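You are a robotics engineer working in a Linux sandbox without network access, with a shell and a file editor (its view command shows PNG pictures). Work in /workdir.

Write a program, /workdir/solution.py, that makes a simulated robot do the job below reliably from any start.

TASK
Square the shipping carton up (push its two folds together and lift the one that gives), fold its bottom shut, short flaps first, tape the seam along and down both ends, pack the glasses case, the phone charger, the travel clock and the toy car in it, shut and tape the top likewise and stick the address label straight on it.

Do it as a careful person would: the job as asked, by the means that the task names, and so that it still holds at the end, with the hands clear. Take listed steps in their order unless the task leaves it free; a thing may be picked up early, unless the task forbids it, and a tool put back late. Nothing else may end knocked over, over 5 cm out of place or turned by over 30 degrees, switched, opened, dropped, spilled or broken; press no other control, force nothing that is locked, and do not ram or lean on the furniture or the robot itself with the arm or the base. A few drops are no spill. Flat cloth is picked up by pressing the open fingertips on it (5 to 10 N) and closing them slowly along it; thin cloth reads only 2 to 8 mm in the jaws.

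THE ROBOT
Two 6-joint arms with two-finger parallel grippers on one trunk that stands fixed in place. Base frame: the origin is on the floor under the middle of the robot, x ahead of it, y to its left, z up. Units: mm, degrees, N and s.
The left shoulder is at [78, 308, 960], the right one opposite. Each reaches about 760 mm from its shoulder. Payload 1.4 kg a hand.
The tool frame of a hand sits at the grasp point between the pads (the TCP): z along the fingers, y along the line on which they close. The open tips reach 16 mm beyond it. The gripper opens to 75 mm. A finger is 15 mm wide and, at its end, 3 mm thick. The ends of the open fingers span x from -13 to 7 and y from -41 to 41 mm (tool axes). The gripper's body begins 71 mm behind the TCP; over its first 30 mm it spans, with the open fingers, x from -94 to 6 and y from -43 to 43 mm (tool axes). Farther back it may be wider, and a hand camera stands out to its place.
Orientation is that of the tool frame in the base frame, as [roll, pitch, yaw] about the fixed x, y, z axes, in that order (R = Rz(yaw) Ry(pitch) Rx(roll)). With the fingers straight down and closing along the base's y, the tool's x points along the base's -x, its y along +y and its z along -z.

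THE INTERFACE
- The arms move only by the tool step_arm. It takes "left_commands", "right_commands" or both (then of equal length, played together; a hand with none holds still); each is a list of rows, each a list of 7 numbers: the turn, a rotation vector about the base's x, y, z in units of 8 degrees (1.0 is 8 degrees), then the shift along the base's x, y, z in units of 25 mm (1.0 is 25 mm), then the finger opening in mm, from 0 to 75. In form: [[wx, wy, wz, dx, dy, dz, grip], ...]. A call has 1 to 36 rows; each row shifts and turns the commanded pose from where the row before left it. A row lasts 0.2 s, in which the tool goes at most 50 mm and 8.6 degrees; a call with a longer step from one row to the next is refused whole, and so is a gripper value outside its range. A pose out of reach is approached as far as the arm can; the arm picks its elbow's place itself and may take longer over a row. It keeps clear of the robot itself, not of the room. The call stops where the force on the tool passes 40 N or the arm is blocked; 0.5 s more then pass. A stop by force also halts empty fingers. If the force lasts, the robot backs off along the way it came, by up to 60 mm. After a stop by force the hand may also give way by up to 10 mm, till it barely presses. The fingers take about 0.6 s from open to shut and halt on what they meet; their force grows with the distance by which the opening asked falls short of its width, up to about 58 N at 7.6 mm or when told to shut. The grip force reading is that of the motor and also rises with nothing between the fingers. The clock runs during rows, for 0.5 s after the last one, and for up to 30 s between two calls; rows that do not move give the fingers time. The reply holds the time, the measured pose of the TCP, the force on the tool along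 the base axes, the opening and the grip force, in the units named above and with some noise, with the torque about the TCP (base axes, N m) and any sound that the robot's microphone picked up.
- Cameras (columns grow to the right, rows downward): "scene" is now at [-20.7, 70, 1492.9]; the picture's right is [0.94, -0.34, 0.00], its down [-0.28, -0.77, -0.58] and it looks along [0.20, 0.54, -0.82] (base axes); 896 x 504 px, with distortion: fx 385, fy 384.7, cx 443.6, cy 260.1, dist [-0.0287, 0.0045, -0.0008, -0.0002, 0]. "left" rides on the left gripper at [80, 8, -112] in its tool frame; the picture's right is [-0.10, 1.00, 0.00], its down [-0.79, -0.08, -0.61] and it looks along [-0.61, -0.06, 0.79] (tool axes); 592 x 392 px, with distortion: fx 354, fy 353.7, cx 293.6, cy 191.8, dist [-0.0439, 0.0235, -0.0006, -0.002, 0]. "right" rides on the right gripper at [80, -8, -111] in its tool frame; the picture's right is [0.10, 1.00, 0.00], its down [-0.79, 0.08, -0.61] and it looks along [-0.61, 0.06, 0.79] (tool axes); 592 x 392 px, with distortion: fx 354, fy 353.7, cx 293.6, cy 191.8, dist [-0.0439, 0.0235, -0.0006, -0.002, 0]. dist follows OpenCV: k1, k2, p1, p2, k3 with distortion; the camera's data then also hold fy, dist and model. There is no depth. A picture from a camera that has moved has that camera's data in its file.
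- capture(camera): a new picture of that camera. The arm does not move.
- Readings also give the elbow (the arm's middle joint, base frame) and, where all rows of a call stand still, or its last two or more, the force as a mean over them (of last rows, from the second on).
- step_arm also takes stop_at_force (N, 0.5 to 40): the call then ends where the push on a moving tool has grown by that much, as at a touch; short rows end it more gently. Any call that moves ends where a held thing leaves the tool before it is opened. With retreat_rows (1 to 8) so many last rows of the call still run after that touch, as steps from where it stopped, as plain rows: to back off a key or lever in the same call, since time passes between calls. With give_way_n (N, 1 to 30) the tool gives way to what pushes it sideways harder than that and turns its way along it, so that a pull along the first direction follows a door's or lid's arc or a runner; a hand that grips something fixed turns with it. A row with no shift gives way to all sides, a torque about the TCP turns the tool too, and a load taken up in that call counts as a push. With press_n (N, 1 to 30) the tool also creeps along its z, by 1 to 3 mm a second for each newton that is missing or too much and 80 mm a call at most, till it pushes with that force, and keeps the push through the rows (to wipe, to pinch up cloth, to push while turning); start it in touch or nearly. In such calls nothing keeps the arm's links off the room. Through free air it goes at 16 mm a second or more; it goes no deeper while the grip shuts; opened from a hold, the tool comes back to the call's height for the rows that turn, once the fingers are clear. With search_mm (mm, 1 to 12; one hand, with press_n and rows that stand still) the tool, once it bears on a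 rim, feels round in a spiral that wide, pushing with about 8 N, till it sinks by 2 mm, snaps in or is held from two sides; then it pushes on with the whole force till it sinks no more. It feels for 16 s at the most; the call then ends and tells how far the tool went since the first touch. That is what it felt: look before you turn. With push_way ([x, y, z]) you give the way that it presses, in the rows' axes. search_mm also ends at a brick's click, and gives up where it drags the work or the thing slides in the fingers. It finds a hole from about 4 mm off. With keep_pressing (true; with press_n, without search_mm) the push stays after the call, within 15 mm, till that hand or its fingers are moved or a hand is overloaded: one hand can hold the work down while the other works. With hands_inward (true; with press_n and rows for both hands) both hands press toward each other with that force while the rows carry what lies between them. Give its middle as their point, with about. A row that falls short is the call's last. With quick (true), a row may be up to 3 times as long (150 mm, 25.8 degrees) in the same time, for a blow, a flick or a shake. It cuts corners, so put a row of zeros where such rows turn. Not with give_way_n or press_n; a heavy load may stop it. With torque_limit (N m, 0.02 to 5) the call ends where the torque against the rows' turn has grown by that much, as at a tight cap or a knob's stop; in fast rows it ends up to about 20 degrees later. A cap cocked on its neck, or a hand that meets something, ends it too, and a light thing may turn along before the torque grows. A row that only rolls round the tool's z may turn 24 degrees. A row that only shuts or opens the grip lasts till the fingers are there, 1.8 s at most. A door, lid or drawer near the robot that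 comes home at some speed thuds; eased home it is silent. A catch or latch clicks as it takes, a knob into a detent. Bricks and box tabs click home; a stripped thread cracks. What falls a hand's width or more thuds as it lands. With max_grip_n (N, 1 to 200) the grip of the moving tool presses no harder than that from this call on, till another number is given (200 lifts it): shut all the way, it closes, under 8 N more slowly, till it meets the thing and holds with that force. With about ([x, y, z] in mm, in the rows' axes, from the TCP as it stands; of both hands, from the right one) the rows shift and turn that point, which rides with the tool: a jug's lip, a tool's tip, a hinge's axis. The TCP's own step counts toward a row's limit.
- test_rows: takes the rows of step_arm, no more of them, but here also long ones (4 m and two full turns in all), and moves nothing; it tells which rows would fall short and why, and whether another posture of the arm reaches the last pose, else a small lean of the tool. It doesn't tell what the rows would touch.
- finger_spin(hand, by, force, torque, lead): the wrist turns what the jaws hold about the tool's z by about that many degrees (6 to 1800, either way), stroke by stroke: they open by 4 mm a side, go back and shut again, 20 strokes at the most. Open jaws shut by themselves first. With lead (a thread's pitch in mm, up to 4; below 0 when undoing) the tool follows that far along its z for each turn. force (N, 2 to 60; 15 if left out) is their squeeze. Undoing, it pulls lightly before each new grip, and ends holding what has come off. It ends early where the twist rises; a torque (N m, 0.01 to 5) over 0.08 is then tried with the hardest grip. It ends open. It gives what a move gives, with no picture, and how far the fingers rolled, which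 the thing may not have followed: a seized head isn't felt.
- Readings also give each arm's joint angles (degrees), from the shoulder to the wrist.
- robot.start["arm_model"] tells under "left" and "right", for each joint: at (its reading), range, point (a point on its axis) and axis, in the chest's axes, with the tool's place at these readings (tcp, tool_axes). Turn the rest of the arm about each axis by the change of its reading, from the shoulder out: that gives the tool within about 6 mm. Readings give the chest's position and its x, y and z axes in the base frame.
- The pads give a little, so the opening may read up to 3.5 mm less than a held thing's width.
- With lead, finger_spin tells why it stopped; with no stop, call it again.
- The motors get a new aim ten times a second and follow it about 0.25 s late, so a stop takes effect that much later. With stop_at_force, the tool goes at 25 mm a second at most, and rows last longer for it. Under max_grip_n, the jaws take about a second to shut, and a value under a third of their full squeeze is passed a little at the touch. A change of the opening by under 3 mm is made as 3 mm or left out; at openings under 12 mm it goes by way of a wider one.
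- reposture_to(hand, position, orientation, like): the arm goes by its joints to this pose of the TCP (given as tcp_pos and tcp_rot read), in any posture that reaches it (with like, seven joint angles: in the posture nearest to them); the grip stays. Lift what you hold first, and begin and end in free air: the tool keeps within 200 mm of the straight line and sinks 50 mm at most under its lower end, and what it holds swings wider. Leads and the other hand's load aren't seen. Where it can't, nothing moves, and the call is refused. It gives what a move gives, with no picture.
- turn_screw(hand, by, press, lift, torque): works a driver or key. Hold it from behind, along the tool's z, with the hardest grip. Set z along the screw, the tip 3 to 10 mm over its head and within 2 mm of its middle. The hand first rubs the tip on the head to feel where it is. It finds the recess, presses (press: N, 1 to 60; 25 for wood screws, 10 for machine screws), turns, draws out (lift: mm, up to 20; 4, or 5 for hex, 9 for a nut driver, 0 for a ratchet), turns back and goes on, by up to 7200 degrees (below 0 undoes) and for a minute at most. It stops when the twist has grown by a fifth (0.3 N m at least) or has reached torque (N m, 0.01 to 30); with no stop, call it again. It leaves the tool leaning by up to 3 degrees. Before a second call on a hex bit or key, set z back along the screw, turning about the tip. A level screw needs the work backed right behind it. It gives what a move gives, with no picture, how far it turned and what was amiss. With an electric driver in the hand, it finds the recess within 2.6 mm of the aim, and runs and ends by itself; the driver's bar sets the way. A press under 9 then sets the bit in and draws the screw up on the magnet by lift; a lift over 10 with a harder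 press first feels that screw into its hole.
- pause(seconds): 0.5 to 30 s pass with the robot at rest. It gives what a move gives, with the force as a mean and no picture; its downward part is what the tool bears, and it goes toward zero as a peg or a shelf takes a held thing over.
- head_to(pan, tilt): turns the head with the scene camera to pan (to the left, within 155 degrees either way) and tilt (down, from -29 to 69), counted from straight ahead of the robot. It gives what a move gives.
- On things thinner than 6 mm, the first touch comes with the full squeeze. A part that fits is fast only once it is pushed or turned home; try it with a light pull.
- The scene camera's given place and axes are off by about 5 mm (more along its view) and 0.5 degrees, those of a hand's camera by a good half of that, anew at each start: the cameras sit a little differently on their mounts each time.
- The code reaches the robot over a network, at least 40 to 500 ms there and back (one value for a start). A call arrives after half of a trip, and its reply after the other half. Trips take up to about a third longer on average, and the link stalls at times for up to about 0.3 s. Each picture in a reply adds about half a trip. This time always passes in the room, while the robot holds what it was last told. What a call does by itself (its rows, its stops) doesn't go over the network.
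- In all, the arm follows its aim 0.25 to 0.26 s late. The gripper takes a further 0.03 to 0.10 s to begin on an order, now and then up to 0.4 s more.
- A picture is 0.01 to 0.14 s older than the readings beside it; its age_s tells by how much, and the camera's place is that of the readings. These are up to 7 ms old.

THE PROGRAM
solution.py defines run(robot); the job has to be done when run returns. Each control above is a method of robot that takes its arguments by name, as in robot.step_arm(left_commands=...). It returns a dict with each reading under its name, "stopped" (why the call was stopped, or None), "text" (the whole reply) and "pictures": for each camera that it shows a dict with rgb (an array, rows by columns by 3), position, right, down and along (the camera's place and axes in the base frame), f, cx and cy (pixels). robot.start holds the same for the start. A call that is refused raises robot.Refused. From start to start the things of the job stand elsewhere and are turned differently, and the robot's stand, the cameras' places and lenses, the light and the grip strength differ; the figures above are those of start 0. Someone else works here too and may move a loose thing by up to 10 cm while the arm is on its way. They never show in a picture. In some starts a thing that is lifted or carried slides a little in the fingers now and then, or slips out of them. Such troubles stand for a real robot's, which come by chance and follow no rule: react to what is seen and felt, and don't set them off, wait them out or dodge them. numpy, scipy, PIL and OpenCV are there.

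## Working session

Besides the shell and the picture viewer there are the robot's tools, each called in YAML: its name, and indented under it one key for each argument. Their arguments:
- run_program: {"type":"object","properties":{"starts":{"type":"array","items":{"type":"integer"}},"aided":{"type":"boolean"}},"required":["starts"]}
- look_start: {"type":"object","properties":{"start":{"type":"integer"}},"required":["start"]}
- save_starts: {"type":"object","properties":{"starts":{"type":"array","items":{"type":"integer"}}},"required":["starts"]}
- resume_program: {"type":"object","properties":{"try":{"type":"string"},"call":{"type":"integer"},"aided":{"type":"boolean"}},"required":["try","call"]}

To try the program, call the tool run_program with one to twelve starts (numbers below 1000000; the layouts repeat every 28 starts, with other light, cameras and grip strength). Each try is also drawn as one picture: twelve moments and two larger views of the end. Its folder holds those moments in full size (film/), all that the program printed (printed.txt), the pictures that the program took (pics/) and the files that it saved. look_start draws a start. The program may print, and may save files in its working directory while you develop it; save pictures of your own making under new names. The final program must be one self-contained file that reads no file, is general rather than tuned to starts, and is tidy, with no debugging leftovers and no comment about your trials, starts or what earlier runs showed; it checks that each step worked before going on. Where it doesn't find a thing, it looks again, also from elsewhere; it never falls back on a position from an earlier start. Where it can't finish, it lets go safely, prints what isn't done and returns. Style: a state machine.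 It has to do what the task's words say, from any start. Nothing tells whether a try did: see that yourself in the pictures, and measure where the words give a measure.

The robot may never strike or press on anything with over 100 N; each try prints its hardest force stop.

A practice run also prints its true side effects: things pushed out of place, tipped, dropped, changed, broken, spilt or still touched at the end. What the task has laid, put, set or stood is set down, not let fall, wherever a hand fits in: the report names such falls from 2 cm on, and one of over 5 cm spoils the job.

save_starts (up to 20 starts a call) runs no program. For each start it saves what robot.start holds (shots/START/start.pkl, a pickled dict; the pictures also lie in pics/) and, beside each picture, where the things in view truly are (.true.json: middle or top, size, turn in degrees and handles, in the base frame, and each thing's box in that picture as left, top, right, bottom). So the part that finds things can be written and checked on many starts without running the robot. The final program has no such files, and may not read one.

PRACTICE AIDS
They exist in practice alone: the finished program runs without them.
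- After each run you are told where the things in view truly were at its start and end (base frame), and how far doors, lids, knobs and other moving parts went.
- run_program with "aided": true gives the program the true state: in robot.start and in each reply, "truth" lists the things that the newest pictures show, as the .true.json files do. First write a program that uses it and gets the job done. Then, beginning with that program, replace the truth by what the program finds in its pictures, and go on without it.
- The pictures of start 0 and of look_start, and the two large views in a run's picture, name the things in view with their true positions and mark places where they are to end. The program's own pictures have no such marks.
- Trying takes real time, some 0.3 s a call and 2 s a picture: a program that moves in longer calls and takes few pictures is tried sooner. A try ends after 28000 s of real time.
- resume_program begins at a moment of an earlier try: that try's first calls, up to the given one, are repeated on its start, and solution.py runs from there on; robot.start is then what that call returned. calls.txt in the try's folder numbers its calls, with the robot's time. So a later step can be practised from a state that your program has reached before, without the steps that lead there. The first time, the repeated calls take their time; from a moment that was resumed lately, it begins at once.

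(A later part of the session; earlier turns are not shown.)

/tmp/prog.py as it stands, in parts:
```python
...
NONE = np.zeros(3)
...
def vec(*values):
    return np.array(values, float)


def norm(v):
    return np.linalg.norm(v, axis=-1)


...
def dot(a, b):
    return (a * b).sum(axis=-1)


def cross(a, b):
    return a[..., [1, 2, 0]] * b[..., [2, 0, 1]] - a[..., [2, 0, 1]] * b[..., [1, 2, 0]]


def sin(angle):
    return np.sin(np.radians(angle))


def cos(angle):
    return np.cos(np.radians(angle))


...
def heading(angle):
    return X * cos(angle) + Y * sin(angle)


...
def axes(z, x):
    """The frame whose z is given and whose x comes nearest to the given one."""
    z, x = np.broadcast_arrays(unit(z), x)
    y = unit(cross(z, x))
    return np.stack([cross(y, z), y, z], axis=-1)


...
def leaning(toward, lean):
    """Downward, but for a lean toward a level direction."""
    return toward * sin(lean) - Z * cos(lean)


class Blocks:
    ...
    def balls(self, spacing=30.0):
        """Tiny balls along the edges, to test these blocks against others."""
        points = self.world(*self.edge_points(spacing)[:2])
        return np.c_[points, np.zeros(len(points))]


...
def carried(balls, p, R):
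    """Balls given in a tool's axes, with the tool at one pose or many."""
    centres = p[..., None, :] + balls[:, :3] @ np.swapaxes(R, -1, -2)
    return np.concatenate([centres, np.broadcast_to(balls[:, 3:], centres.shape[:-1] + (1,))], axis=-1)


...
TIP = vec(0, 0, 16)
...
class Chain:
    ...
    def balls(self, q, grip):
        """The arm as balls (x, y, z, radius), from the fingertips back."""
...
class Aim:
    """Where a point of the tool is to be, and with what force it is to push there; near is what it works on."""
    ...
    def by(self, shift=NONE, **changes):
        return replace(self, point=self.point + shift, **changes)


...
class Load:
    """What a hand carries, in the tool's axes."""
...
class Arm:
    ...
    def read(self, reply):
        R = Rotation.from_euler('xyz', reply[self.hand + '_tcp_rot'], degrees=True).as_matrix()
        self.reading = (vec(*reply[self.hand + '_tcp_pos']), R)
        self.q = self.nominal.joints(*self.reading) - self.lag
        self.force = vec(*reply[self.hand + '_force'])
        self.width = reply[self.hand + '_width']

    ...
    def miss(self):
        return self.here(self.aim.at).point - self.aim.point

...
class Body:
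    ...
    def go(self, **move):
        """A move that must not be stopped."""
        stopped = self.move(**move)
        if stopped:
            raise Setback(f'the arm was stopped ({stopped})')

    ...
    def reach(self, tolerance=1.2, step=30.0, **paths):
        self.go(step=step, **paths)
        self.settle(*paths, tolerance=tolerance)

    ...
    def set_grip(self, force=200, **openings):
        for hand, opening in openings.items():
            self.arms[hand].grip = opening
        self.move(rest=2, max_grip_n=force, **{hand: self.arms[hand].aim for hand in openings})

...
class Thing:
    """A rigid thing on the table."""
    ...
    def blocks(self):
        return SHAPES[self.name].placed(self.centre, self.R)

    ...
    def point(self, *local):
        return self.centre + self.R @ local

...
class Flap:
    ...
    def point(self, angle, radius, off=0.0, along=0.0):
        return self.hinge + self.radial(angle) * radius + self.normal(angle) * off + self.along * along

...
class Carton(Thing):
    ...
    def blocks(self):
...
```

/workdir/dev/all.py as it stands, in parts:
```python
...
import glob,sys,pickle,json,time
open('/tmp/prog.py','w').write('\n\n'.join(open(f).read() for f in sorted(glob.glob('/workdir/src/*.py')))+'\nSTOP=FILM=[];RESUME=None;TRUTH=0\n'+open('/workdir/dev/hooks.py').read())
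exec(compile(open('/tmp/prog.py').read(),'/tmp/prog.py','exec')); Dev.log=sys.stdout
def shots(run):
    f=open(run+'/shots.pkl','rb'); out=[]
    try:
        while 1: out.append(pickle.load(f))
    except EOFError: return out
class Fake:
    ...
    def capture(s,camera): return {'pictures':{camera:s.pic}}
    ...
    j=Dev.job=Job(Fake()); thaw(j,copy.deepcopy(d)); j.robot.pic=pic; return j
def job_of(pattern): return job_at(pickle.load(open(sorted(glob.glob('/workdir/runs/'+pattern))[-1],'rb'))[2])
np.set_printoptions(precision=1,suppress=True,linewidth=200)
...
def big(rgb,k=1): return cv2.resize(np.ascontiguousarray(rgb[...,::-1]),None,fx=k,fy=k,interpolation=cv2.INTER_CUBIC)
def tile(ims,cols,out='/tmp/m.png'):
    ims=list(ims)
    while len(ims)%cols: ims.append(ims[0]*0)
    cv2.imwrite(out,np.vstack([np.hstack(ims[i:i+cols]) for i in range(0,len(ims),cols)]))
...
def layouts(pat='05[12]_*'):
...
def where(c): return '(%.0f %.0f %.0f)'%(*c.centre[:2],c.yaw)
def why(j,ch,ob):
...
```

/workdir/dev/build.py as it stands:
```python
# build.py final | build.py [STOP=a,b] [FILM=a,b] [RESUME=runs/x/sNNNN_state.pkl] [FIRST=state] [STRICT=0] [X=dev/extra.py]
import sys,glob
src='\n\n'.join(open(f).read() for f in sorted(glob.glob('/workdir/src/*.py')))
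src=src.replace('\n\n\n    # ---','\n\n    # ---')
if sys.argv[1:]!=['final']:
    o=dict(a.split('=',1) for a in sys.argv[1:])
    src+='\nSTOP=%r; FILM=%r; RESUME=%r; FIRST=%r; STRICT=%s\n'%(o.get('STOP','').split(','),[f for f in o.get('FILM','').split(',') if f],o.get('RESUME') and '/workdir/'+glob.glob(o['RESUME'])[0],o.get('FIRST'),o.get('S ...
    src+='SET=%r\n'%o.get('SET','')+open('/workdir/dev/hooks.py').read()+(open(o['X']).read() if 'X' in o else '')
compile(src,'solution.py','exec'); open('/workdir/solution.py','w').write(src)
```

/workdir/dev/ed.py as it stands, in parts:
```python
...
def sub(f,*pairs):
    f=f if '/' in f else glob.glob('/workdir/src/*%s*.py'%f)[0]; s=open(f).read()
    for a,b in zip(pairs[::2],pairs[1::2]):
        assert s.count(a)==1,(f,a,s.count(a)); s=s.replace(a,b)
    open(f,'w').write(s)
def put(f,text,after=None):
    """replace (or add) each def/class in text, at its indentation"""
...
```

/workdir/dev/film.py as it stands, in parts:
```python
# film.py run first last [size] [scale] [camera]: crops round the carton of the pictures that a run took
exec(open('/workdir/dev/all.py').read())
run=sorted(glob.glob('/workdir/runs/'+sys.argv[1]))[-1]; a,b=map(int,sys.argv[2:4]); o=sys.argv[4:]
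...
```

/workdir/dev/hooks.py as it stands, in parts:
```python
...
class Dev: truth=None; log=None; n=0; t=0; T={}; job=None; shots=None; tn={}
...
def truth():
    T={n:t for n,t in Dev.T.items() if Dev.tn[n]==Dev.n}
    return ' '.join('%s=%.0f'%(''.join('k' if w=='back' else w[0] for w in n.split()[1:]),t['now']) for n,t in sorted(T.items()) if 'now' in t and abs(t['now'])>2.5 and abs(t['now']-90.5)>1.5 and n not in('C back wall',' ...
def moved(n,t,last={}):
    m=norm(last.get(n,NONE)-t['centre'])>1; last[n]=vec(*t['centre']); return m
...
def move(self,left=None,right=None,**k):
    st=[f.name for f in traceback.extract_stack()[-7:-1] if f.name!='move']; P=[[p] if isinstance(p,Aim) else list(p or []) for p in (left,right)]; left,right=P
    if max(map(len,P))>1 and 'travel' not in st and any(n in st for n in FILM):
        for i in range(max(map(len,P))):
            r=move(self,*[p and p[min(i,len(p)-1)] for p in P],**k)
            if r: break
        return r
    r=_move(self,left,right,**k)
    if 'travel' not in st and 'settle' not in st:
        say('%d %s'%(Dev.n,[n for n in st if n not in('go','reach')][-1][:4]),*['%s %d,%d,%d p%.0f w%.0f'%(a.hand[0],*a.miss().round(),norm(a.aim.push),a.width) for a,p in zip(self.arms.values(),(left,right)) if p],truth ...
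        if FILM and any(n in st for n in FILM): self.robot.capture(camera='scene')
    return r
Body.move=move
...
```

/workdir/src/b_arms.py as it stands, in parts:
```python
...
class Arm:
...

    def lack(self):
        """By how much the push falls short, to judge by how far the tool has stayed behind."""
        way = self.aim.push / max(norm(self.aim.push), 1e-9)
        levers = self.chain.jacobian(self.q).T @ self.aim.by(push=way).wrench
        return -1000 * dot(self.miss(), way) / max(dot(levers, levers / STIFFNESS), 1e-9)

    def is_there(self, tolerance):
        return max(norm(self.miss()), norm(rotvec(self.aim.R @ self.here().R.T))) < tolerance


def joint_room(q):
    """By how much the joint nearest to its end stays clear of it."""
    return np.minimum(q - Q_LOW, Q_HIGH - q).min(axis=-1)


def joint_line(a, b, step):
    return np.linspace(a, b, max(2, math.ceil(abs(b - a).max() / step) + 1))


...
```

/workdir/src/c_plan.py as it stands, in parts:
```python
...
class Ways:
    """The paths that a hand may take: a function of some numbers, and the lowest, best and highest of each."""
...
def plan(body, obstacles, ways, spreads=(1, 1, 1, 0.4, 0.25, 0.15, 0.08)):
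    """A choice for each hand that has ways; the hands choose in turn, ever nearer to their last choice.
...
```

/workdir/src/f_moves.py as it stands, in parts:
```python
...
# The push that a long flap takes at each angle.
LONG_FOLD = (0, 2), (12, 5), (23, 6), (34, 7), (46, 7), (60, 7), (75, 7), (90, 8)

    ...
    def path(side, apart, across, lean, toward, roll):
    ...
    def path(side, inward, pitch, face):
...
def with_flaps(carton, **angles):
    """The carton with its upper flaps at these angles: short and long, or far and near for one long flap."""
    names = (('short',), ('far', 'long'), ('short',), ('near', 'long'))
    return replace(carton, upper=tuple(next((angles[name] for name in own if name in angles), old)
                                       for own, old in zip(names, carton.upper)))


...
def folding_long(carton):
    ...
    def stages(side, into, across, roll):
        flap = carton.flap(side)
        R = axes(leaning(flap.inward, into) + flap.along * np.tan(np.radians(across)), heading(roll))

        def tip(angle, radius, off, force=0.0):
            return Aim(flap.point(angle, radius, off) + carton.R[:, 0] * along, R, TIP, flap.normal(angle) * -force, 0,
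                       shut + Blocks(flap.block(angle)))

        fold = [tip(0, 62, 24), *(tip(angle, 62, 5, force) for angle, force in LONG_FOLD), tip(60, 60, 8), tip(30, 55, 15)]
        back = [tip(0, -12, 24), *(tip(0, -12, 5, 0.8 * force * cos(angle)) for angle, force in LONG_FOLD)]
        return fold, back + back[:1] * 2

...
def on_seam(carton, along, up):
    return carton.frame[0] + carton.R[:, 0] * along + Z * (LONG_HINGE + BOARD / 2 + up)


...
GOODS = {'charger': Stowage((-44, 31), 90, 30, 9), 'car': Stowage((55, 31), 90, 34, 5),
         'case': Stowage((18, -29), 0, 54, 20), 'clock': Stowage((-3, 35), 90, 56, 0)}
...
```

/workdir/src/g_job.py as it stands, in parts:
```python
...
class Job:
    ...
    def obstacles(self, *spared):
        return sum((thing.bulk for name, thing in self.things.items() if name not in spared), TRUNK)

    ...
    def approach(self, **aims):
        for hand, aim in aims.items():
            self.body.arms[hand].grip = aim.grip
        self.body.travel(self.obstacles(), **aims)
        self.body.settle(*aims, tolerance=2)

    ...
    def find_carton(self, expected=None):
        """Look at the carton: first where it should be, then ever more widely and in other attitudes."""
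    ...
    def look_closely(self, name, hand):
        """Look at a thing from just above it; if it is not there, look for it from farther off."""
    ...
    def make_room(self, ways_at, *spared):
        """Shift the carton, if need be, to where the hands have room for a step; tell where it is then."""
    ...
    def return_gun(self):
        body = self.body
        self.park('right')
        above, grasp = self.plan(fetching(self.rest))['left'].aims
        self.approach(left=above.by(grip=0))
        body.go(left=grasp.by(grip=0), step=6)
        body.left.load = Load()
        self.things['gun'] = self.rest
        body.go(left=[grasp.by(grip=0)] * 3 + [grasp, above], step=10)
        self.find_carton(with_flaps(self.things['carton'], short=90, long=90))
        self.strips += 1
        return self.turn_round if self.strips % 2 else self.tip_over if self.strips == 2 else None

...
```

```bash
cd /workdir && dev/L 27 150 | sed 's/ rw=89//'
```

```text
== fold_short_flaps 616 t 0 cpu 0.6
  plan l 25/23 [ 34 -27   0   0   0] r 25/25 [3 3 0 0 0]
621 perf l -2,0,-1 p0 w40 r 0,2,0 p0 w40 C=389,-170,792/134/90
  seen 623 (441 -115 -46.3) S c90 [0 0 0 0] -> (439 -116 -45.6) S c90 [0 0 0 0] 0.80 err [105. 107.   1.] -179.6 
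  plan l 22/21 [ 15 -21   0] r 24/21 [ 17 -31   0]
628 insi l 3,-4,5 p2 w75 r -3,1,-2 p2 w75 ltf=4 rtf=4 C=389,-170,792/134/90
630 insi l 2,-3,5 p4 w75 r 0,-2,-1 p4 w75 ltf=14 rtf=16 C=389,-170,792/134/90
632 insi l 1,-1,7 p4 w75 r -2,-1,-2 p5 w75 ltf=33 rtf=28 C=389,-170,792/134/90
634 insi l 3,-3,7 p5 w75 r -2,-2,-2 p4 w75 ltf=48 rtf=43 C=389,-170,792/134/90
636 insi l 5,-5,6 p5 w75 r -1,-3,-2 p4 w75 ltf=62 rtf=57 C=389,-170,792/134/90
638 insi l 4,-4,4 p6 w75 r -1,-3,-1 p4 w75 ltf=77 rtf=70 C=389,-170,792/134/90
640 insi l -1,0,-4 p7 w75 r -1,-3,-2 p4 w75 ltf=92 C=389,-170,792/134/90
642 insi l -3,3,-2 p5 w60 r -2,-1,2 p2 w66 ltf=113 rtf=127 C=389,-170,792/134/90
644 insi l 0,1,0 p5 w40 r -1,0,2 p3 w58 ltf=124 rtf=145 C=388,-170,792/134/90
646 insi l 0,1,-1 p5 w30 r -3,1,-1 p3 w52 ltf=130 rtf=151 C=389,-170,792/134/90
648 insi l 4,-5,9 p0 w64 r -7,6,0 p0 w65 ltf=119 rtf=111 C=389,-170,792/134/90
650 insi l -3,2,0 p0 w75 r 1,2,1 p0 w75 ltf=72 rtf=83 C=389,-170,792/134/90
652 insi l -2,1,2 p0 w75 r 0,0,1 p0 w75 ltf=72 rtf=83 C=389,-170,792/134/90
  seen 655 (439 -116 -45.6) S c90 [84  0 84  0] -> (438 -116 -44.9) S c90 [73  0 60  0] 0.91 err [103. 108.   1.] -178.9 
== fold_long_flaps 655 t 1143.3 cpu 26.1
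  plan l 25/23 [ 30 -29   0   0   0] r 25/25 [ 0 -1  0  0 -1]
661 perf l 0,-2,1 p0 w40 r -1,2,2 p0 w40 ltf=72 rtf=83 C=424,-144,792/137/90
  seen 663 (474 -89 -42.6) S c90 [73  0 60  0] -> (470 -88 -41.9) S c90 [74  0 54  0] 0.91 err [ 97. 114.   1.] -178.9 
  plan l 23/20 [ 23 -33 257] r 15/15 [ 28   0 191  -4   0]
666 insi l 1,-1,0 p0 w0 r -2,0,3 p0 w36 ltf=85 rtf=83 C=424,-144,792/137/90
668 insi l -3,-1,-6 p2 w0 r -2,0,0 p3 w36 ftf=4 rtf=83 C=424,-144,792/137/90
670 insi l -1,1,-6 p5 w0 r 1,4,1 p5 w36 ktf=10 ftf=5 rtf=83 C=424,-144,792/137/90
672 insi l 4,7,-5 p6 w0 r 1,4,1 p5 w36 ktf=14 ftf=5 rtf=83 C=424,-144,792/137/90
674 insi l 9,12,-1 p7 w0 r 1,4,1 p5 w36 ktf=15 ftf=6 rtf=83 C=423,-144,792/137/90
676 insi l 16,12,-1 p8 w0 r -4,-1,1 p4 w36 ktf=16 ftf=6 rtf=83 C=419,-147,792/135/90
678 insi l 25,23,-8 p10 w0 r -4,-1,0 p4 w36 ktf=16 ftf=6 rtf=84 C=419,-147,792/135/90
680 insi l 30,33,-25 p11 w0 r -9,-4,-1 p4 w36 ktf=7 ftf=7 rtf=83 C=415,-150,792/135/90
682 insi l 34,36,-10 p11 w0 r -9,-5,-1 p5 w36 ktf=7 ftf=7 rtf=83 C=415,-150,792/135/90
684 insi l 14,19,-22 p0 w0 r -12,-6,-3 p0 w36 ktf=5 rtf=83 C=407,-160,792/137/88
686 insi l 0,-1,-2 p0 w0 r -1,-2,-2 p0 w36 ktf=5 ltf=72 rtf=83 C=411,-164,792/138/90
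688 insi l 0,1,-1 p0 w0 r -1,-1,-1 p0 w36 ktf=5 ltf=72 rtf=83 C=411,-164,792/138/90
690 insi l 0,1,-1 p0 w0 r -2,-2,0 p0 w0 ktf=5 ltf=72 rtf=83 C=411,-164,792/138/90
692 insi l -4,-1,-7 p2 w0 r 2,0,0 p2 w0 ktf=5 ftf=5 ltf=72 rtf=83 C=427,-159,792/144/90
694 insi l -2,1,-7 p4 w0 r -1,-3,1 p5 w0 ktf=5 ftf=5 ltf=72 rtf=83 C=429,-157,799/144/93
696 insi l 1,4,-7 p4 w0 r -1,-7,-4 p6 w0 ktf=5 ftf=5 ltf=72 rtf=83 C=432,-154,808/145/96
698 insi l 4,7,-6 p5 w0 r -1,-17,-6 p8 w0 ktf=5 ftf=6 ltf=72 rtf=83 C=441,-156,800/147/93
700 insi l 4,8,-7 p5 w0 r 1,-17,-8 p10 w0 ktf=5 ftf=6 ltf=72 rtf=83 C=444,-156,799/148/92
702 insi l 6,11,-6 p6 w0 r -1,-26,-7 p12 w0 ktf=5 ftf=8 ltf=72 rtf=83 C=449,-156,793/151/90
704 insi l 6,10,-6 p7 w0 r 0,-25,-7 p15 w0 ktf=5 ftf=8 ltf=72 rtf=83 C=450,-156,793/151/90
706 insi l 6,10,-6 p8 w0 r 0,-25,-8 p15 w0 ktf=5 ftf=8 ltf=72 rtf=83 C=450,-156,792/151/90
708 insi l 7,10,-6 p8 w0 r -6,-33,-7 p15 w0 ktf=5 ftf=11 ltf=73 rtf=83 C=450,-156,792/151/90
710 insi l 7,9,-6 p9 w0 r -6,-33,-7 p15 w0 ktf=5 ftf=11 ltf=73 rtf=83 C=450,-156,792/151/90
712 insi l 6,9,-6 p10 w0 r -7,-33,-8 p15 w0 ktf=5 ftf=11 ltf=74 rtf=83 C=450,-156,792/151/90
714 insi l 8,11,-7 p5 w0 r -13,-40,-9 p15 w0 ktf=5 ftf=14 ltf=74 rtf=83 C=450,-156,792/152/90
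716 insi l 19,26,-10 p0 w0 r -10,-44,-21 p16 w0 ktf=5 ftf=15 ltf=75 rtf=83 C=460,-150,792/157/90
718 insi l 19,26,-10 p0 w0 r -9,-42,-20 p11 w0 ktf=5 ftf=15 ltf=75 rtf=83 C=460,-150,792/157/90
720 insi l 19,26,-11 p0 w0 r -8,-41,-19 p7 w0 ktf=5 ftf=16 ltf=76 rtf=84 C=460,-150,792/157/90
722 insi l 8,9,-4 p0 w0 r -8,-15,-10 p0 w0 ktf=5 ftf=6 ltf=72 rtf=83 C=451,-145,801/154/93
724 insi l 6,6,-2 p0 w0 r -1,-1,-1 p0 w0 ktf=4 ftf=4 ltf=72 rtf=83 C=451,-147,792/154/90
  seen 727 (470 -88 -41.9) S c90 [74 46 54 46] -> (481 -79 -25.2) S c90 [74  5 62  5] 0.85 err [ 63. 137.   1.] -179.2 
== take_gun 727 t 1267.0 cpu 65.2
  plan l 25/22 [ 25 -40   0  -1  -1] r 25/24 [12 16  0 -2  0]
732 perf l 2,1,-7 p0 w40 r 0,-1,-2 p0 w40 ktf=3 ftf=4 ltf=72 rtf=83 C=449,-147,792/140/90
  seen 734 (497 -91 -40.4) S c90 [74  5 62  5] -> (495 -90 -39.0) S c90 [73  5 56  5] 0.87 err [ 94. 117.   1.] -179.0 
  plan l 25/25 [ 0 60]
737 take l -2,-1,0 p0 w60 ktf=3 ftf=4 ltf=72 rtf=83 C=449,-147,792/140/90
741 set_ l 0,0,-1 p0 w22 ktf=3 ftf=4 ltf=72 rtf=83 C=449,-147,792/140/90
742 take l 8,-1,7 p0 w22 ktf=3 ftf=4 ltf=72 rtf=83 C=449,-147,792/140/90 G[-3.  5. -1.]
== tape 742 t 1317.8 cpu 80.4
  plan l 25/25 [48] r 25/24 [ 72  17 109 152]
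749 tape r -11,-11,-8 p14 w0 ktf=3 rtf=83 C=446,-152,792/138/89 G[-1.  0.  0.]
750 tape l 0,-1,1 p0 w22 ktf=3 rtf=83 C=445,-152,792/138/89 G[-1. -1.  1.]
755 tape l -2,2,-1 p0 w22 r -10,-8,-9 p0 w0 ktf=3 ltf=72 rtf=86 C=445,-152,793/139/90 G[0. 1. 2.]
== return_gun 755 t 1357.4 cpu 81.2
  plan l 25/25 [ 0 60]
760 retu l -2,0,1 p0 w22 ktf=3 ltf=72 rtf=86 C=445,-152,793/139/90 G[-3.  7. -1.]
761 retu l -11,1,-9 p0 w60 ktf=3 ltf=72 rtf=86 C=445,-152,793/139/90
  seen 763 (495 -90 -39.0) S c90 [90 90 90 90] -> (493 -97 -40.6) S c90 [90 90 90 90] 0.86 err [ 98. 113.  -0.] -179.6 
== turn_round 763 t 1379.6 cpu 81.6
== take_gun 763 t 1379.6 cpu 81.6
  plan l 25/21 [ 44 -45   0] r 18/11 [ 28 -45   0]
770 perf l -16,-3,-3 p0 w75 r 14,-1,12 p0 w75 ktf=5 ftf=6 ltf=72 rtf=86 C=584,-169,795/-130/91
  seen 773 (504 -104 -125.6) S c90 [90 90 90 90] -> (523 -118 -133.8) S c90 [90 90 90 90] 0.88 err [-3. -1. -0.] 0.2 
  plan l 25/23 [40 29  0] r 25/22 [39 37  0]
781 perf l -1,1,5 p0 w75 r 1,1,-2 p0 w75 ktf=5 ftf=3 ltf=72 rtf=86 C=575,-66,793/-62/90
  seen 784 (503 -104 -62.8) S c90 [90 90 90 90] -> (503 -102 -61.9) S c90 [90 90 90 90] 0.86 err [-4. -0. -0.] 0.1 
  plan l 25/25 [ 0 60]
787 take l -2,0,-1 p0 w60 ktf=5 ftf=3 ltf=72 rtf=86 C=575,-66,793/-62/90
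789 set_ l 0,1,0 p0 w22 ktf=5 ftf=3 ltf=72 rtf=86 C=575,-66,793/-62/90
790 take l 9,0,7 p0 w22 ktf=5 ftf=3 ltf=72 rtf=86 C=575,-66,793/-62/90 G[-4.  6. -2.]
== tape 790 t 1465.2 cpu 95.3
  plan l 25/25 [48] r 25/24 [ 78  14 104 154]
797 tape r -22,-11,-39 p14 w0 ftf=3 ltf=72 rtf=131 C=572,-94,793/-69/90 G[-1.  4.  1.]
798 tape l 2,-2,7 p0 w22 ftf=3 ltf=72 rtf=133 C=571,-95,793/-69/90 G[-2.  4.  2.]
805 tape l 3,-2,4 p0 w22 r -3,-3,-3 p0 w0 ftf=3 ltf=78 rtf=87 C=564,-93,793/-66/90 G[-1.  5.  3.]
== return_gun 805 t 1505.3 cpu 96.1
  plan l 25/25 [ 0 60]
809 retu l 1,0,2 p0 w22 ftf=3 ltf=78 C=564,-93,793/-66/90 G[-5.  6. -1.]
810 retu l -6,1,-6 p0 w60 ftf=3 ltf=78 C=564,-93,793/-66/90
  seen 812 (503 -102 -61.9) S c90 [90 90 90 90] -> (490 -124 -66.1) S c90 [90 90 90 90] 0.86 err [-4. -0. -0.] -0.1 
== stop end 812 1525.6
```

```bash
cd /workdir && python3 - <<'E'
import sys; sys.path.insert(0,'dev')
from ed import *
put('b_arms','''
    def lack(self):
        """By how much the push falls short, to judge by how far the tool has stayed behind."""
        way = self.aim.push / max(norm(self.aim.push), 1e-9)
        return np.clip(-dot(self.miss(), way) / 7, -1.5, 1.5)

    def insist(self, **paths):
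        """Lead hands against something that yields; each pushes the harder, the more it stays behind."""
        more = dict.fromkeys(paths, 0.0)
        for aims in zip(*paths.values()):
            for _ in range(4):
                self.go(step=7, turn=4, **{hand: aim.by(push=aim.push * (1 + more[hand] / max(norm(aim.push), 3)))
                                           for hand, aim in zip(paths, aims)})
                lacks = {hand: self.arms[hand].lack() for hand in paths}
                more = {hand: np.clip(more[hand] + lacks[hand], -2, 7) * bool(lacks[hand]) for hand in paths}
                if max(lacks.values()) < 1.2:
                    break
''')
sub('f_moves',"LONG_FOLD = (0, 2), (12, 5), (23, 6), (34, 7), (46, 7), (60, 7), (75, 7), (90, 8)","LONG_FOLD = (0, 2), (12, 5.5), (23, 7), (34, 7), (46, 7), (60, 7), (75, 7), (90, 8)",
"0.8 * force * cos(angle)","force * cos(angle)","fold = [tip(0, 62, 24), *(tip(angle, 62, 5, force)","fold = [tip(0, 65, 24), *(tip(angle, 65 - angle / 20, 5, force)")
E
python3 dev/build.py RESUME='runs/070_start27/s0655*' STOP=take_gun
```

```text
(no output)
```

resume_program:
  try: "070_start27"
  call: 655
  aided: true

```text
start 27: the program ran to its end; ended at 1256 s after 40 calls; force stops 0; side effects: none; picture: runs/071_start27/film.png
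truly, at the start (base frame, mm): shipping carton middle [448.0, 25.0, 742.0], turned -88.0 degrees; glasses case middle [306.0, -433.0, 762.0], turned 170.0 degrees; shipping carton inside top [404.0, 24.0, 818.0], turned -88.0 degrees; phone charger middle [401.0, -361.0, 758.0], turned 164.0 degrees; travel clock middle [328.0, -342.0, 772.0], turned 173.0 degrees; toy car middle [252.0, -325.0, 763.0], turned 171.0 degrees; address label middle [514.0, -417.0, 815.0], turned -96.0 degrees; lost property tray middle [316.0, -388.0, 747.0], turned 168.0 degrees; shipping carton left bottom flap middle [362.0, 58.0, 748.0], turned to 0.0 degrees (shut 90.0, open 0.0); shipping carton front bottom flap middle [359.0, 22.0, 742.0], turned to 0.0 degrees (shut 90.0, open 0.0); shipping carton back bottom flap middle [364.0, -127.0, 751.0], turned to 0.0 degrees (shut 90.0, open 0.0); shipping carton right bottom flap middle [369.0, -162.0, 744.0], turned to -0.0 degrees (shut 90.0, open 0.0); shipping carton left wall middle [447.0, 60.0, 748.0], turned to 2.0 degrees (shut 90.0, open 0.0); shipping carton right wall middle [453.0, -160.0, 744.0], turned to 2.0 degrees (shut 90.0, open 0.0); label feeder middle [540.0, -420.0, 777.0], turned -96.0 degrees; shipping carton back wall middle [452.0, -125.0, 751.0], turned to 178.0 degrees (shut 90.0, open 0.0)
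truly, at the end (base frame, mm): shipping carton middle [417.0, -122.0, 792.0], turned 135.0 degrees; travel clock middle [491.0, -36.0, 771.0], turned 45.0 degrees; toy car middle [528.0, -81.0, 764.0], turned 44.0 degrees; address label middle [514.0, -417.0, 815.0], turned -96.0 degrees
truly, parts that move: shipping carton left bottom flap turns from 90 (shut) to 0 (open) degrees: 0 at the start, 0 to 89.7 on the way, 89.7 at the end; shipping carton front bottom flap turns from 90 (shut) to 0 (open) degrees: 0 at the start, 0 to 90 on the way, 90 at the end; shipping carton back bottom flap turns from 90 (shut) to 0 (open) degrees: 0 at the start, 0 to 90 on the way, 90 at the end; shipping carton right bottom flap turns from 90 (shut) to 0 (open) degrees: -0 at the start, -0 to -0 on the way, -0 at the end; shipping carton left wall turns from 90 (shut) to 0 (open) degrees: 2 at the start, 2 to 88.8 on the way, 88.8 at the end; shipping carton right wall turns from 90 (shut) to 0 (open) degrees: 2 at the start, 2 to 89.5 on the way, 89.5 at the end; shipping carton back wall turns from 90 (shut) to 0 (open) degrees: 178 at the start, 90.5 to 178 on the way, 90.5 at the end; shipping carton front top flap turns from 90 (shut) to 0 (open) degrees: -0.3 at the start, -0.3 to 88.9 on the way, 44 at the end
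```

```bash
cd /workdir; dev/L 27 150 | sed 's/ rw=89//'
```

```text
== fold_long_flaps 655 t 0 cpu 0.4
  plan l 25/23 [ 34 -27   0   0   0] r 25/25 [11  2  0 -1  0]
661 perf l 2,-2,4 p0 w40 r 1,2,0 p0 w40 ltf=72 rtf=83 C=420,-120,792/135/90
  seen 663 (468 -63 -44.2) S c90 [73  0 60  0] -> (468 -65 -43.8) S c90 [73  0 61  0] 0.93 err [101. 110.   1.] -178.8 
  plan l 23/20 [ 23 -33 255] r 15/15 [ 28   0 191  -4   0]
669 insi l 1,0,-1 p0 w0 r 0,-1,7 p0 w36 ltf=82 rtf=83 C=420,-120,792/135/90
670 insi l -3,-2,0 p2 w0 r 0,0,2 p4 w36 ktf=3 ltf=89 rtf=83 C=420,-120,792/135/90
671 insi l -2,0,0 p5 w0 r 2,3,2 p6 w36 ktf=11 ltf=89 rtf=83 C=420,-120,792/135/90
672 insi l 2,4,1 p6 w0 r 3,3,2 p7 w36 ktf=15 ltf=89 rtf=83 C=420,-120,792/135/90
673 insi l 9,10,5 p7 w0 r 3,3,2 p6 w36 ktf=16 ltf=89 rtf=83 C=420,-120,792/135/90
674 insi l 7,7,4 p8 w0 r 2,3,2 p6 w36 ktf=19 ltf=89 rtf=84 C=420,-121,792/135/90
675 insi l 0,0,1 p10 w0 r 2,2,2 p5 w36 ktf=28 rtf=84 C=419,-121,792/136/90
676 insi l -8,-4,-7 p10 w0 r 1,2,2 p4 w36 ktf=50 ltf=89 rtf=87 C=419,-121,792/136/90
677 insi l -5,-1,-6 p8 w0 r 1,1,2 p3 w36 ktf=61 ltf=89 rtf=88 C=419,-121,792/136/90
678 insi l -4,0,-6 p7 w0 r 1,1,2 p2 w36 ktf=79 ltf=89 C=419,-121,792/136/90
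679 insi l -2,2,-2 p7 w0 r 1,0,2 p1 w36  C=419,-121,792/136/90
680 insi l 1,-2,4 p0 w0 r 1,-1,2 p0 w36 ktf=51 ltf=87 rtf=87 C=419,-121,792/136/90
681 insi l 1,-1,2 p0 w0 r 1,-1,3 p0 w36 ktf=46 ltf=86 rtf=87 C=419,-121,792/136/90
682 insi l 1,-1,4 p0 w0 r 1,0,3 p0 w36 ktf=46 ltf=86 rtf=87 C=419,-121,792/136/90
683 insi l 1,-1,4 p0 w0 r 0,0,5 p0 w0 ktf=46 ltf=86 rtf=87 C=419,-121,792/136/90
684 insi l -3,-1,-2 p2 w0 r 3,0,5 p2 w0 ktf=46 ftf=5 ltf=86 rtf=87 C=417,-122,792/135/90
685 insi l -4,-2,-3 p5 w0 r 3,1,5 p5 w0 ktf=46 ftf=15 ltf=86 rtf=87 C=417,-122,793/135/90
686 insi l -5,-3,-3 p5 w0 r 3,1,4 p6 w0 ktf=45 ftf=25 ltf=86 rtf=87 C=417,-122,793/135/90
687 insi l -4,-2,-3 p4 w0 r 3,1,3 p6 w0 ktf=45 ftf=34 ltf=86 rtf=87 C=417,-122,792/136/90
688 insi l -4,-1,-3 p3 w0 r 3,0,3 p6 w0 ktf=45 ftf=44 ltf=87 rtf=87 C=417,-122,792/136/90
689 insi l -3,-1,-2 p2 w0 r 3,0,3 p6 w0 ktf=45 ftf=56 ltf=88 rtf=87 C=417,-122,792/136/90
690 insi l -3,0,-2 p1 w0 r 4,0,3 p6 w0 ktf=45 ftf=70 ltf=89 rtf=88 C=417,-122,792/136/90
691 insi l -2,-1,-2 p0 w0 r 5,-1,-1 p8 w0 ktf=45 ftf=89 C=417,-122,792/135/90
692 insi l 0,-1,3 p0 w0 r 3,0,3 p0 w0 ktf=45 ftf=54 ltf=88 rtf=87 C=417,-122,792/135/90
693 insi l 1,-1,3 p0 w0 r 2,0,4 p0 w0 ktf=45 ftf=44 ltf=87 rtf=87 C=417,-122,792/135/90
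  seen 695 (468 -65 -43.8) S c90 [73 46 61 46] -> (466 -69 -44.4) S c90 [87 44 84 47] 0.97 err [103. 108.   1.] -179.4 
== stop take_gun 695 1255.1
```

```bash
cd /workdir && cat >> src/f_moves.py <<'E'


def on_label(label, slant, pitch, face):
    """Fingertips that close from above and below on the label's free end."""
    ahead = heading(label.yaw + 90 + slant)
    R = axes(leaning(ahead, 90 - pitch), cross(ahead, Z) * np.sign(face))
    return Aim(label.point(0, -46, 75) + label.R[:, 0] * 27 * sin(slant), R, Z * 10, grip=30)


def peeling(label):
    """The right hand takes the label by its overhang and draws it off the feeder."""
    def path(*stance):
        hold = on_label(label, *stance)
        return [hold.by(hold.R[..., 2] * vec(-35, -35, 0)), hold, hold.by(label.R[:, 1] * -15 + Z * 15, grip=0),
                hold.by(label.R[:, 1] * -25 + Z * 70, grip=0)]

    return {'right': Ways(path, (-95, 0, 95), (0, 5, PITCH), (-1, 0.01, 1))}
PITCH=25
E
cat > /tmp/a.py <<'E'
exec(open('/workdir/dev/all.py').read())
for n,j in layouts():
    L=j.things['label']; o=[]
    if dot(j.things['feeder'].centre-L.centre,L.R[:,1])<0: L=L.moved(NONE,180)
    for PITCH in (8,25,45):
        ob=j.obstacles('carton','label',*GOODS); ch=plan(j.body,ob,peeling(L)); o.append(' '.join(why(j,ch,ob).replace('[ ','[').split()[:4]))
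    print(n,where(L),' | '.join(o))
E
python3 /tmp/a.py
```

```text
1 (446 -502 -124) r[-37 5 0] | r[-35 7 0] | r[-30 9 0]
2 (767 -206 -73) r[3 5 0] | r[-3 6 0] | r[-2 5 0]
3 (600 -232 -75) r[25 5 0] | r[23 7 0] | r[21 8 0]
4 (754 -11 -55) r[3 5 0] | r[0 5 0] | r[-2 5 0]
5 (496 -348 -104) r[-36 6 0] | r[-33 7 0] | r[-31 8 0]
6 (718 -343 -68) r[3 5 0] | r[-3 6 0] | r[7 6 0]
7 (732 -202 -65) r[3 5 0] | r[-3 6 0] | r[-2 5 0]
8 (702 -152 -78) r[-3 6 0] | r[-2 7 0] | r[3 7 0]
9 (604 -231 -71) r[-45 6 0] | r[15 7 0] 25:lo3@0 | r[11 11 0]
10 (580 -325 -82) r[-47 6 0] | r[23 7 0] | r[24 6 0]
11 (741 -232 -79) r[3 5 0] | r[-3 6 0] | r[-2 5 0]
12 (554 -431 -96) r[-47 6 0] | r[26 7 0] | r[26 9 0]
13 (490 -402 -94) r[-52 6 0] 25:ob8@1 | r[-48 8 0] | r[-44 11 0]
27 (514 -417 -96) r[32 5 0] | r[-47 7 0] | r[25 9 0]
```

```bash
cd /workdir && python3 - <<'E'
import sys; sys.path.insert(0,'dev')
from ed import *
s=open('src/f_moves.py').read(); s=s[:s.index('def peeling')]
s+='''def label_on(carton, ends, aside):
    """The label in its place: along the seam, with its free end toward one end of the carton."""
    top = on_seam(carton, -42 * np.sign(ends), 0) + carton.R[:, 1] * aside
    return Thing('label', top - Z * 75, carton.yaw - 90 * np.sign(ends))


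def labelling(carton, label):
    """The right hand draws the label off the feeder and brings it to the carton, where the left presses it on."""
    def ways(goal):
        def right(slant, pitch, face):
            hold = on_label(label, slant, pitch, face)
            laid = on_label(goal, slant, pitch + 4, face).by(Z * 7, grip=0, near=carton.blocks)
            return [hold.by(hold.R[..., 2] * vec(-35, -35, 0)), hold, hold.by(label.R[:, 1] * -20 + Z * 40, grip=0),
                    laid.by(Z * 30), laid, laid.by(laid.R[..., 2] * -45, grip=14)]

        def left(lean, toward, roll):
            press = Aim(goal.point(0, 18, 75), axes(leaning(heading(toward), lean), heading(roll)), TIP, Z * -8, 0, carton.blocks)
            return [press.by(Z * 55, push=NONE)] * 4 + [press] * 2

        return {'right': Ways(right, (-90, 0, 90), (2, 8, 20), (-1, 0.01, 1)),
                'left': Ways(left, (0, 8, 45), (-120, -45, 30), (60, 180, 300))}

    return [ways(label_on(carton, ends, -28 * np.sign(carton.R[0, 1]))) for ends in (1, -1)]
'''
open('src/f_moves.py','w').write(s)
sub('g_job',"if self.strips == 2 else None","if self.strips == 2 else self.stick_label")
put('g_job','''
    def stick_label(self):
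        body, label = self.body, self.things['label']
        if dot(self.things['feeder'].centre - label.centre, label.R[:, 1]) < 0:
            self.things['label'] = label = label.moved(NONE, 180)
        carton = self.make_room(partial(labelling, label=label), 'label')
        self.look_closely('label', 'right')
        chosen = self.plan(labelling(carton, self.things['label']), 'label')
        (before, hold, lifted, above, laid, away), (waiting, *_, press) = chosen['right'].aims, chosen['left'].aims
        self.approach(right=before)
        body.reach(right=hold, step=8)
        body.set_grip(right=0)
        body.right.load = Load(balls=carried(self.things.pop('label').blocks.balls(15), -hold.tcp @ hold.R, hold.R.T))
        body.go(right=lifted, step=4)
        self.approach(left=waiting, right=above)
        body.reach(right=laid, step=6)
        body.go(left=[press.by(Z * 6, push=NONE), press], step=8)
        body.right.load = Load()
        body.go(right=[laid.by(grip=away.grip), away], step=4)
        body.go(left=waiting)
        self.find_carton()
''')
sub('dev/hooks.py',"'toy car') and Dev.state=='pack' and","'toy car','address label') and Dev.state in('pack','stick_label','smooth_label') and")
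sub('dev/hooks.py',"self.robot.capture(camera='scene')\n","[self.robot.capture(camera=c) for c in ('scene','right','left') if c=='scene' or c in FILM]\n")
E
cat > /tmp/a.py <<'E'
exec(open('/workdir/dev/all.py').read())
j=job_of('071_start27/s0695*'); c0=with_flaps(j.things['carton'],short=90,long=90); L=j.things['label']
if dot(j.things['feeder'].centre-L.centre,L.R[:,1])<0: L=L.moved(NONE,180)
for x,y,yaw in [(500,-100,-60),(520,20,-50),(540,140,-35),(480,0,-90),(480,0,-130),(450,0,-10)]:
    c=replace(c0,centre=vec(x,y,740),yaw=yaw); ob=j.obstacles('carton','label'); print(x,y,yaw,why(j,plan(j.body,ob,labelling(c,L)),ob))
E
python3 /tmp/a.py
```

```text
500 -100 -60 r[31 12  0] 12:ob32@0 12:lo3@1 20:near4@4 | l[ 19 -41 227] 
520 20 -50 r[-57   7   0] 16:ob8@1 16:near6@4 16:lo5@5 | l[ 18 -43 231] 
540 140 -35 r[-57   5   0] 15:ob8@1 16:near6@4 17:lo5@5 | l[ 15 -39 224] 
480 0 -90 r[-34  13   0] 19:near6@4 21:lo3@0 24:ob1@1 | l[ 13 -42 196] 
480 0 -130 r[14 15  0] 21:near5@4 21:lo3@0 23:ob0@1 | l[ 11 -44 188] 
450 0 -10 r[29 20  0] 15:ob26@5 21:near9@4 | l[  9 -46 188] 
```

```bash
cd /workdir && python3 dev/build.py RESUME='runs/071_start27/s0695*' FILM=stick_label,right
```

```text
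(no output)
```

resume_program:
  try: "071_start27"
  call: 695
  aided: true

```text
start 27: the program ran to its end; ended at 1501 s after 91 calls; force stops 0; side effects: lp label is still touched; picture: runs/072_start27/film.png
truly, at the start (base frame, mm): shipping carton middle [448.0, 25.0, 742.0], turned -88.0 degrees; glasses case middle [306.0, -433.0, 762.0], turned 170.0 degrees; shipping carton inside top [404.0, 24.0, 818.0], turned -88.0 degrees; phone charger middle [401.0, -361.0, 758.0], turned 164.0 degrees; travel clock middle [328.0, -342.0, 772.0], turned 173.0 degrees; toy car middle [252.0, -325.0, 763.0], turned 171.0 degrees; address label middle [514.0, -417.0, 815.0], turned -96.0 degrees; lost property tray middle [316.0, -388.0, 747.0], turned 168.0 degrees; shipping carton left bottom flap middle [362.0, 58.0, 748.0], turned to 0.0 degrees (shut 90.0, open 0.0); shipping carton front bottom flap middle [359.0, 22.0, 742.0], turned to 0.0 degrees (shut 90.0, open 0.0); shipping carton back bottom flap middle [364.0, -127.0, 751.0], turned to 0.0 degrees (shut 90.0, open 0.0); shipping carton right bottom flap middle [369.0, -162.0, 744.0], turned to -0.0 degrees (shut 90.0, open 0.0); shipping carton left wall middle [447.0, 60.0, 748.0], turned to 2.0 degrees (shut 90.0, open 0.0); shipping carton right wall middle [453.0, -160.0, 744.0], turned to 2.0 degrees (shut 90.0, open 0.0); label feeder middle [540.0, -420.0, 777.0], turned -96.0 degrees; shipping carton back wall middle [452.0, -125.0, 751.0], turned to 178.0 degrees (shut 90.0, open 0.0)
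truly, at the end (base frame, mm): address label middle [490.0, -415.0, 839.0], turned -95.0 degrees; shipping carton back top flap middle [444.0, -84.0, 843.0], turned to 90.3 degrees (shut 90.0, open 0.0); shipping carton left top flap middle [443.0, -1.0, 839.0], turned to 90.0 degrees (shut 90.0, open 0.0); shipping carton front top flap middle [512.0, -46.0, 843.0], turned to 90.2 degrees (shut 90.0, open 0.0); shipping carton right top flap middle [513.0, -130.0, 839.0], turned to 90.0 degrees (shut 90.0, open 0.0); label feeder middle [540.0, -420.0, 777.0], turned -96.0 degrees; shipping carton back wall middle [411.0, -103.0, 792.0], turned to 90.5 degrees (shut 90.0, open 0.0); shipping carton left wall middle [424.0, 33.0, 792.0], turned to 89.5 degrees (shut 90.0, open 0.0); lost property tray middle [316.0, -388.0, 747.0], turned 168.0 degrees; shipping carton right wall middle [532.0, -163.0, 792.0], turned to 89.5 degrees (shut 90.0, open 0.0); carton leaflet middle [785.0, -144.0, 873.0], turned -114.0 degrees; red tape gun middle [544.0, 262.0, 769.0], turned -29.0 degrees
truly, parts that move: shipping carton left bottom flap turns from 90 (shut) to 0 (open) degrees: 0 at the start, 0 to 89.7 on the way, 89.7 at the end; shipping carton front bottom flap turns from 90 (shut) to 0 (open) degrees: 0 at the start, 0 to 90 on the way, 90 at the end; shipping carton back bottom flap turns from 90 (shut) to 0 (open) degrees: 0 at the start, 0 to 90 on the way, 90 at the end; shipping carton right bottom flap turns from 90 (shut) to 0 (open) degrees: -0 at the start, -0 to -0 on the way, -0 at the end; shipping carton left wall turns from 90 (shut) to 0 (open) degrees: 2 at the start, 2 to 89.5 on the way, 89.5 at the end; shipping carton right wall turns from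 90 (shut) to 0 (open) degrees: 2 at the start, 2 to 89.5 on the way, 89.5 at the end; shipping carton back wall turns from 90 (shut) to 0 (open) degrees: 178 at the start, 90.5 to 178 on the way, 90.5 at the end; shipping carton front top flap turns from 90 (shut) to 0 (open) degrees: 0.3 at the start, 0.3 to 90.3 on the way, 90.2 at the end
failed in stick_label the arm has no free way
```

```bash
cd /workdir; dev/L 27 150 | sed 's/ rw=89//'
```

```text
== take_gun 695 t 0 cpu 0.4
  plan l 25/25 [ 0 60]
698 take l 2,0,0 p0 w60 ktf=45 ftf=44 ltf=87 rtf=87 C=417,-122,792/135/90
700 set_ l 0,0,0 p0 w22 ktf=45 ftf=44 ltf=87 rtf=87 C=417,-122,792/135/90
701 take l 9,-1,7 p0 w22 ktf=45 ftf=44 ltf=87 rtf=87 C=417,-122,792/135/90 G[-4.  5. -1.]
== tape 701 t 1267.1 cpu 0.9
  plan l 14/14 [48] r 25/24 [ 71  16  98 160]
706 tape r 1,-2,-5 p14 w0 ktf=45 C=417,-122,792/135/90 G[-2. -0.  2.]
707 tape l -2,3,-4 p0 w22 ktf=45 C=417,-122,792/135/90 G[-2.  0.  2.]
  >> 710 heard: rip, rip, rip, rip
  >> 711 heard: rip, rip, snap
712 tape l -2,0,-2 p0 w22 r 1,-1,-3 p0 w0  C=418,-122,792/135/90 G[0. 1. 3.]
== return_gun 712 t 1304.7 cpu 1.6
  plan l 25/25 [ 0 60]
719 retu l 0,1,0 p0 w22  C=418,-122,792/135/90 G[-3.  4. -1.]
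720 retu l -9,-1,-11 p0 w60  C=418,-122,792/135/90
  seen 722 (466 -69 -44.4) S c90 [90 90 90 90] -> (468 -69 -44.8) S c90 [90 90 90 90] 0.97 err [104. 108.   1.] -179.8 
== turn_round 722 t 1327.8 cpu 2.1
== take_gun 722 t 1327.8 cpu 2.1
  plan l 25/21 [ 43 -42   0] r 25/19 [ 30 -41   0]
728 perf l 0,1,5 p0 w75 r 3,0,7 p0 w75  C=537,-108,792/-126/90
  seen 731 (473 -67 -124.8) S c90 [90 90 90 90] -> (470 -66 -125.4) S c90 [90 90 90 90] 0.96  
  plan l 25/23 [ 43 -34   0] r 25/23 [ 42 -26   0]
735 perf l 2,-2,0 p0 w75 r 1,1,1 p0 w75 
  seen 738 (473 -67 -59.4) S c90 [90 90 90 90] -> (472 -66 -60.2) S c90 [90 90 90 90] 0.99 err [-4. -2.  1.] 0.8 
  plan l 25/25 [ 0 60]
744 take l -1,-1,0 p0 w60  C=543,-25,792/-61/90
746 set_ l 1,-1,1 p0 w22  C=543,-25,792/-61/90
747 take l 9,-1,8 p0 w22  C=543,-25,792/-61/90 G[-5.  7. -4.]
== tape 747 t 1411.9 cpu 18.1
  plan l 25/25 [48] r 25/24 [ 67  18 122 159]
753 tape r -1,-8,-4 p14 w0  C=543,-25,792/-61/90 G[0. 6. 2.]
754 tape l -2,0,3 p0 w22  C=543,-25,792/-61/90 G[1. 6. 3.]
  >> 759 heard: rip, rip, rip, rip
  >> 760 heard: rip, snap
761 tape l 2,-2,4 p0 w22 r 0,-3,1 p0 w0  C=545,-28,792/-61/90 G[1. 7. 4.]
== return_gun 761 t 1451.4 cpu 18.9
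  plan l 25/25 [ 0 60]
765 retu l 3,-2,3 p0 w22  C=545,-28,792/-61/90 G[-5.  8. -3.]
766 retu l -7,0,-6 p0 w60  C=545,-28,792/-61/90
  seen 768 (472 -66 -60.2) S c90 [90 90 90 90] -> (474 -67 -60.9) S c90 [90 90 90 90] 0.95  
== stick_label 768 t 1471.2 cpu 19.2
  plan r 25/24 [  3   3 263 227]
  found 771 label 0.81 [ 3.2 -1.2] -1
  plan r 14/12 [31 12  0] l 25/24 [ 15 -38 204]
773 stic r -1,1,1 p0 w30  label=514,-417,815/-96/0
780 set_ r 2,1,8 p0 w0  label=515,-416,821/-95/7
783 stic r 0,2,3 p0 w0  label=490,-415,839/-95/25
SETBACK the arm has no free way
```

```bash
cd /workdir && cat > dev/pics.py <<'E'
# pics.py run scale cols call:x0,y0,x1,y1 ... : pictures that a run took, cropped
exec(open('/workdir/dev/all.py').read())
S={e[0]:e for e in shots(sorted(glob.glob('/workdir/runs/'+sys.argv[1]))[-1])}; ims=[]; W=int(sys.argv[2])
for a in sys.argv[4:]:
    n,*c=map(int,a.replace(':',',').split(',')); im=S[n][2]['rgb']
    if c: im=im[c[1]:c[1]+c[2]*2//3,c[0]:c[0]+c[2]]
    im=cv2.resize(big(im),(W,W*2//3),interpolation=cv2.INTER_CUBIC); cv2.putText(im,str(n),(3,14),0,.5,(0,255,255)); ims.append(im)
tile(ims,int(sys.argv[3]))
E
grep capture runs/072_start27/calls.txt | tail -8; python3 dev/pics.py 072_start27 430 3 775 782 785 774:520,100,375 781:520,100,375 784:520,100,375
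```

```text
768 1471.5 s capture
771 1477.6 s capture
774 1486.5 s capture
775 1486.8 s capture
781 1492.6 s capture
782 1492.9 s capture
784 1496.5 s capture
785 1496.8 s capture
```

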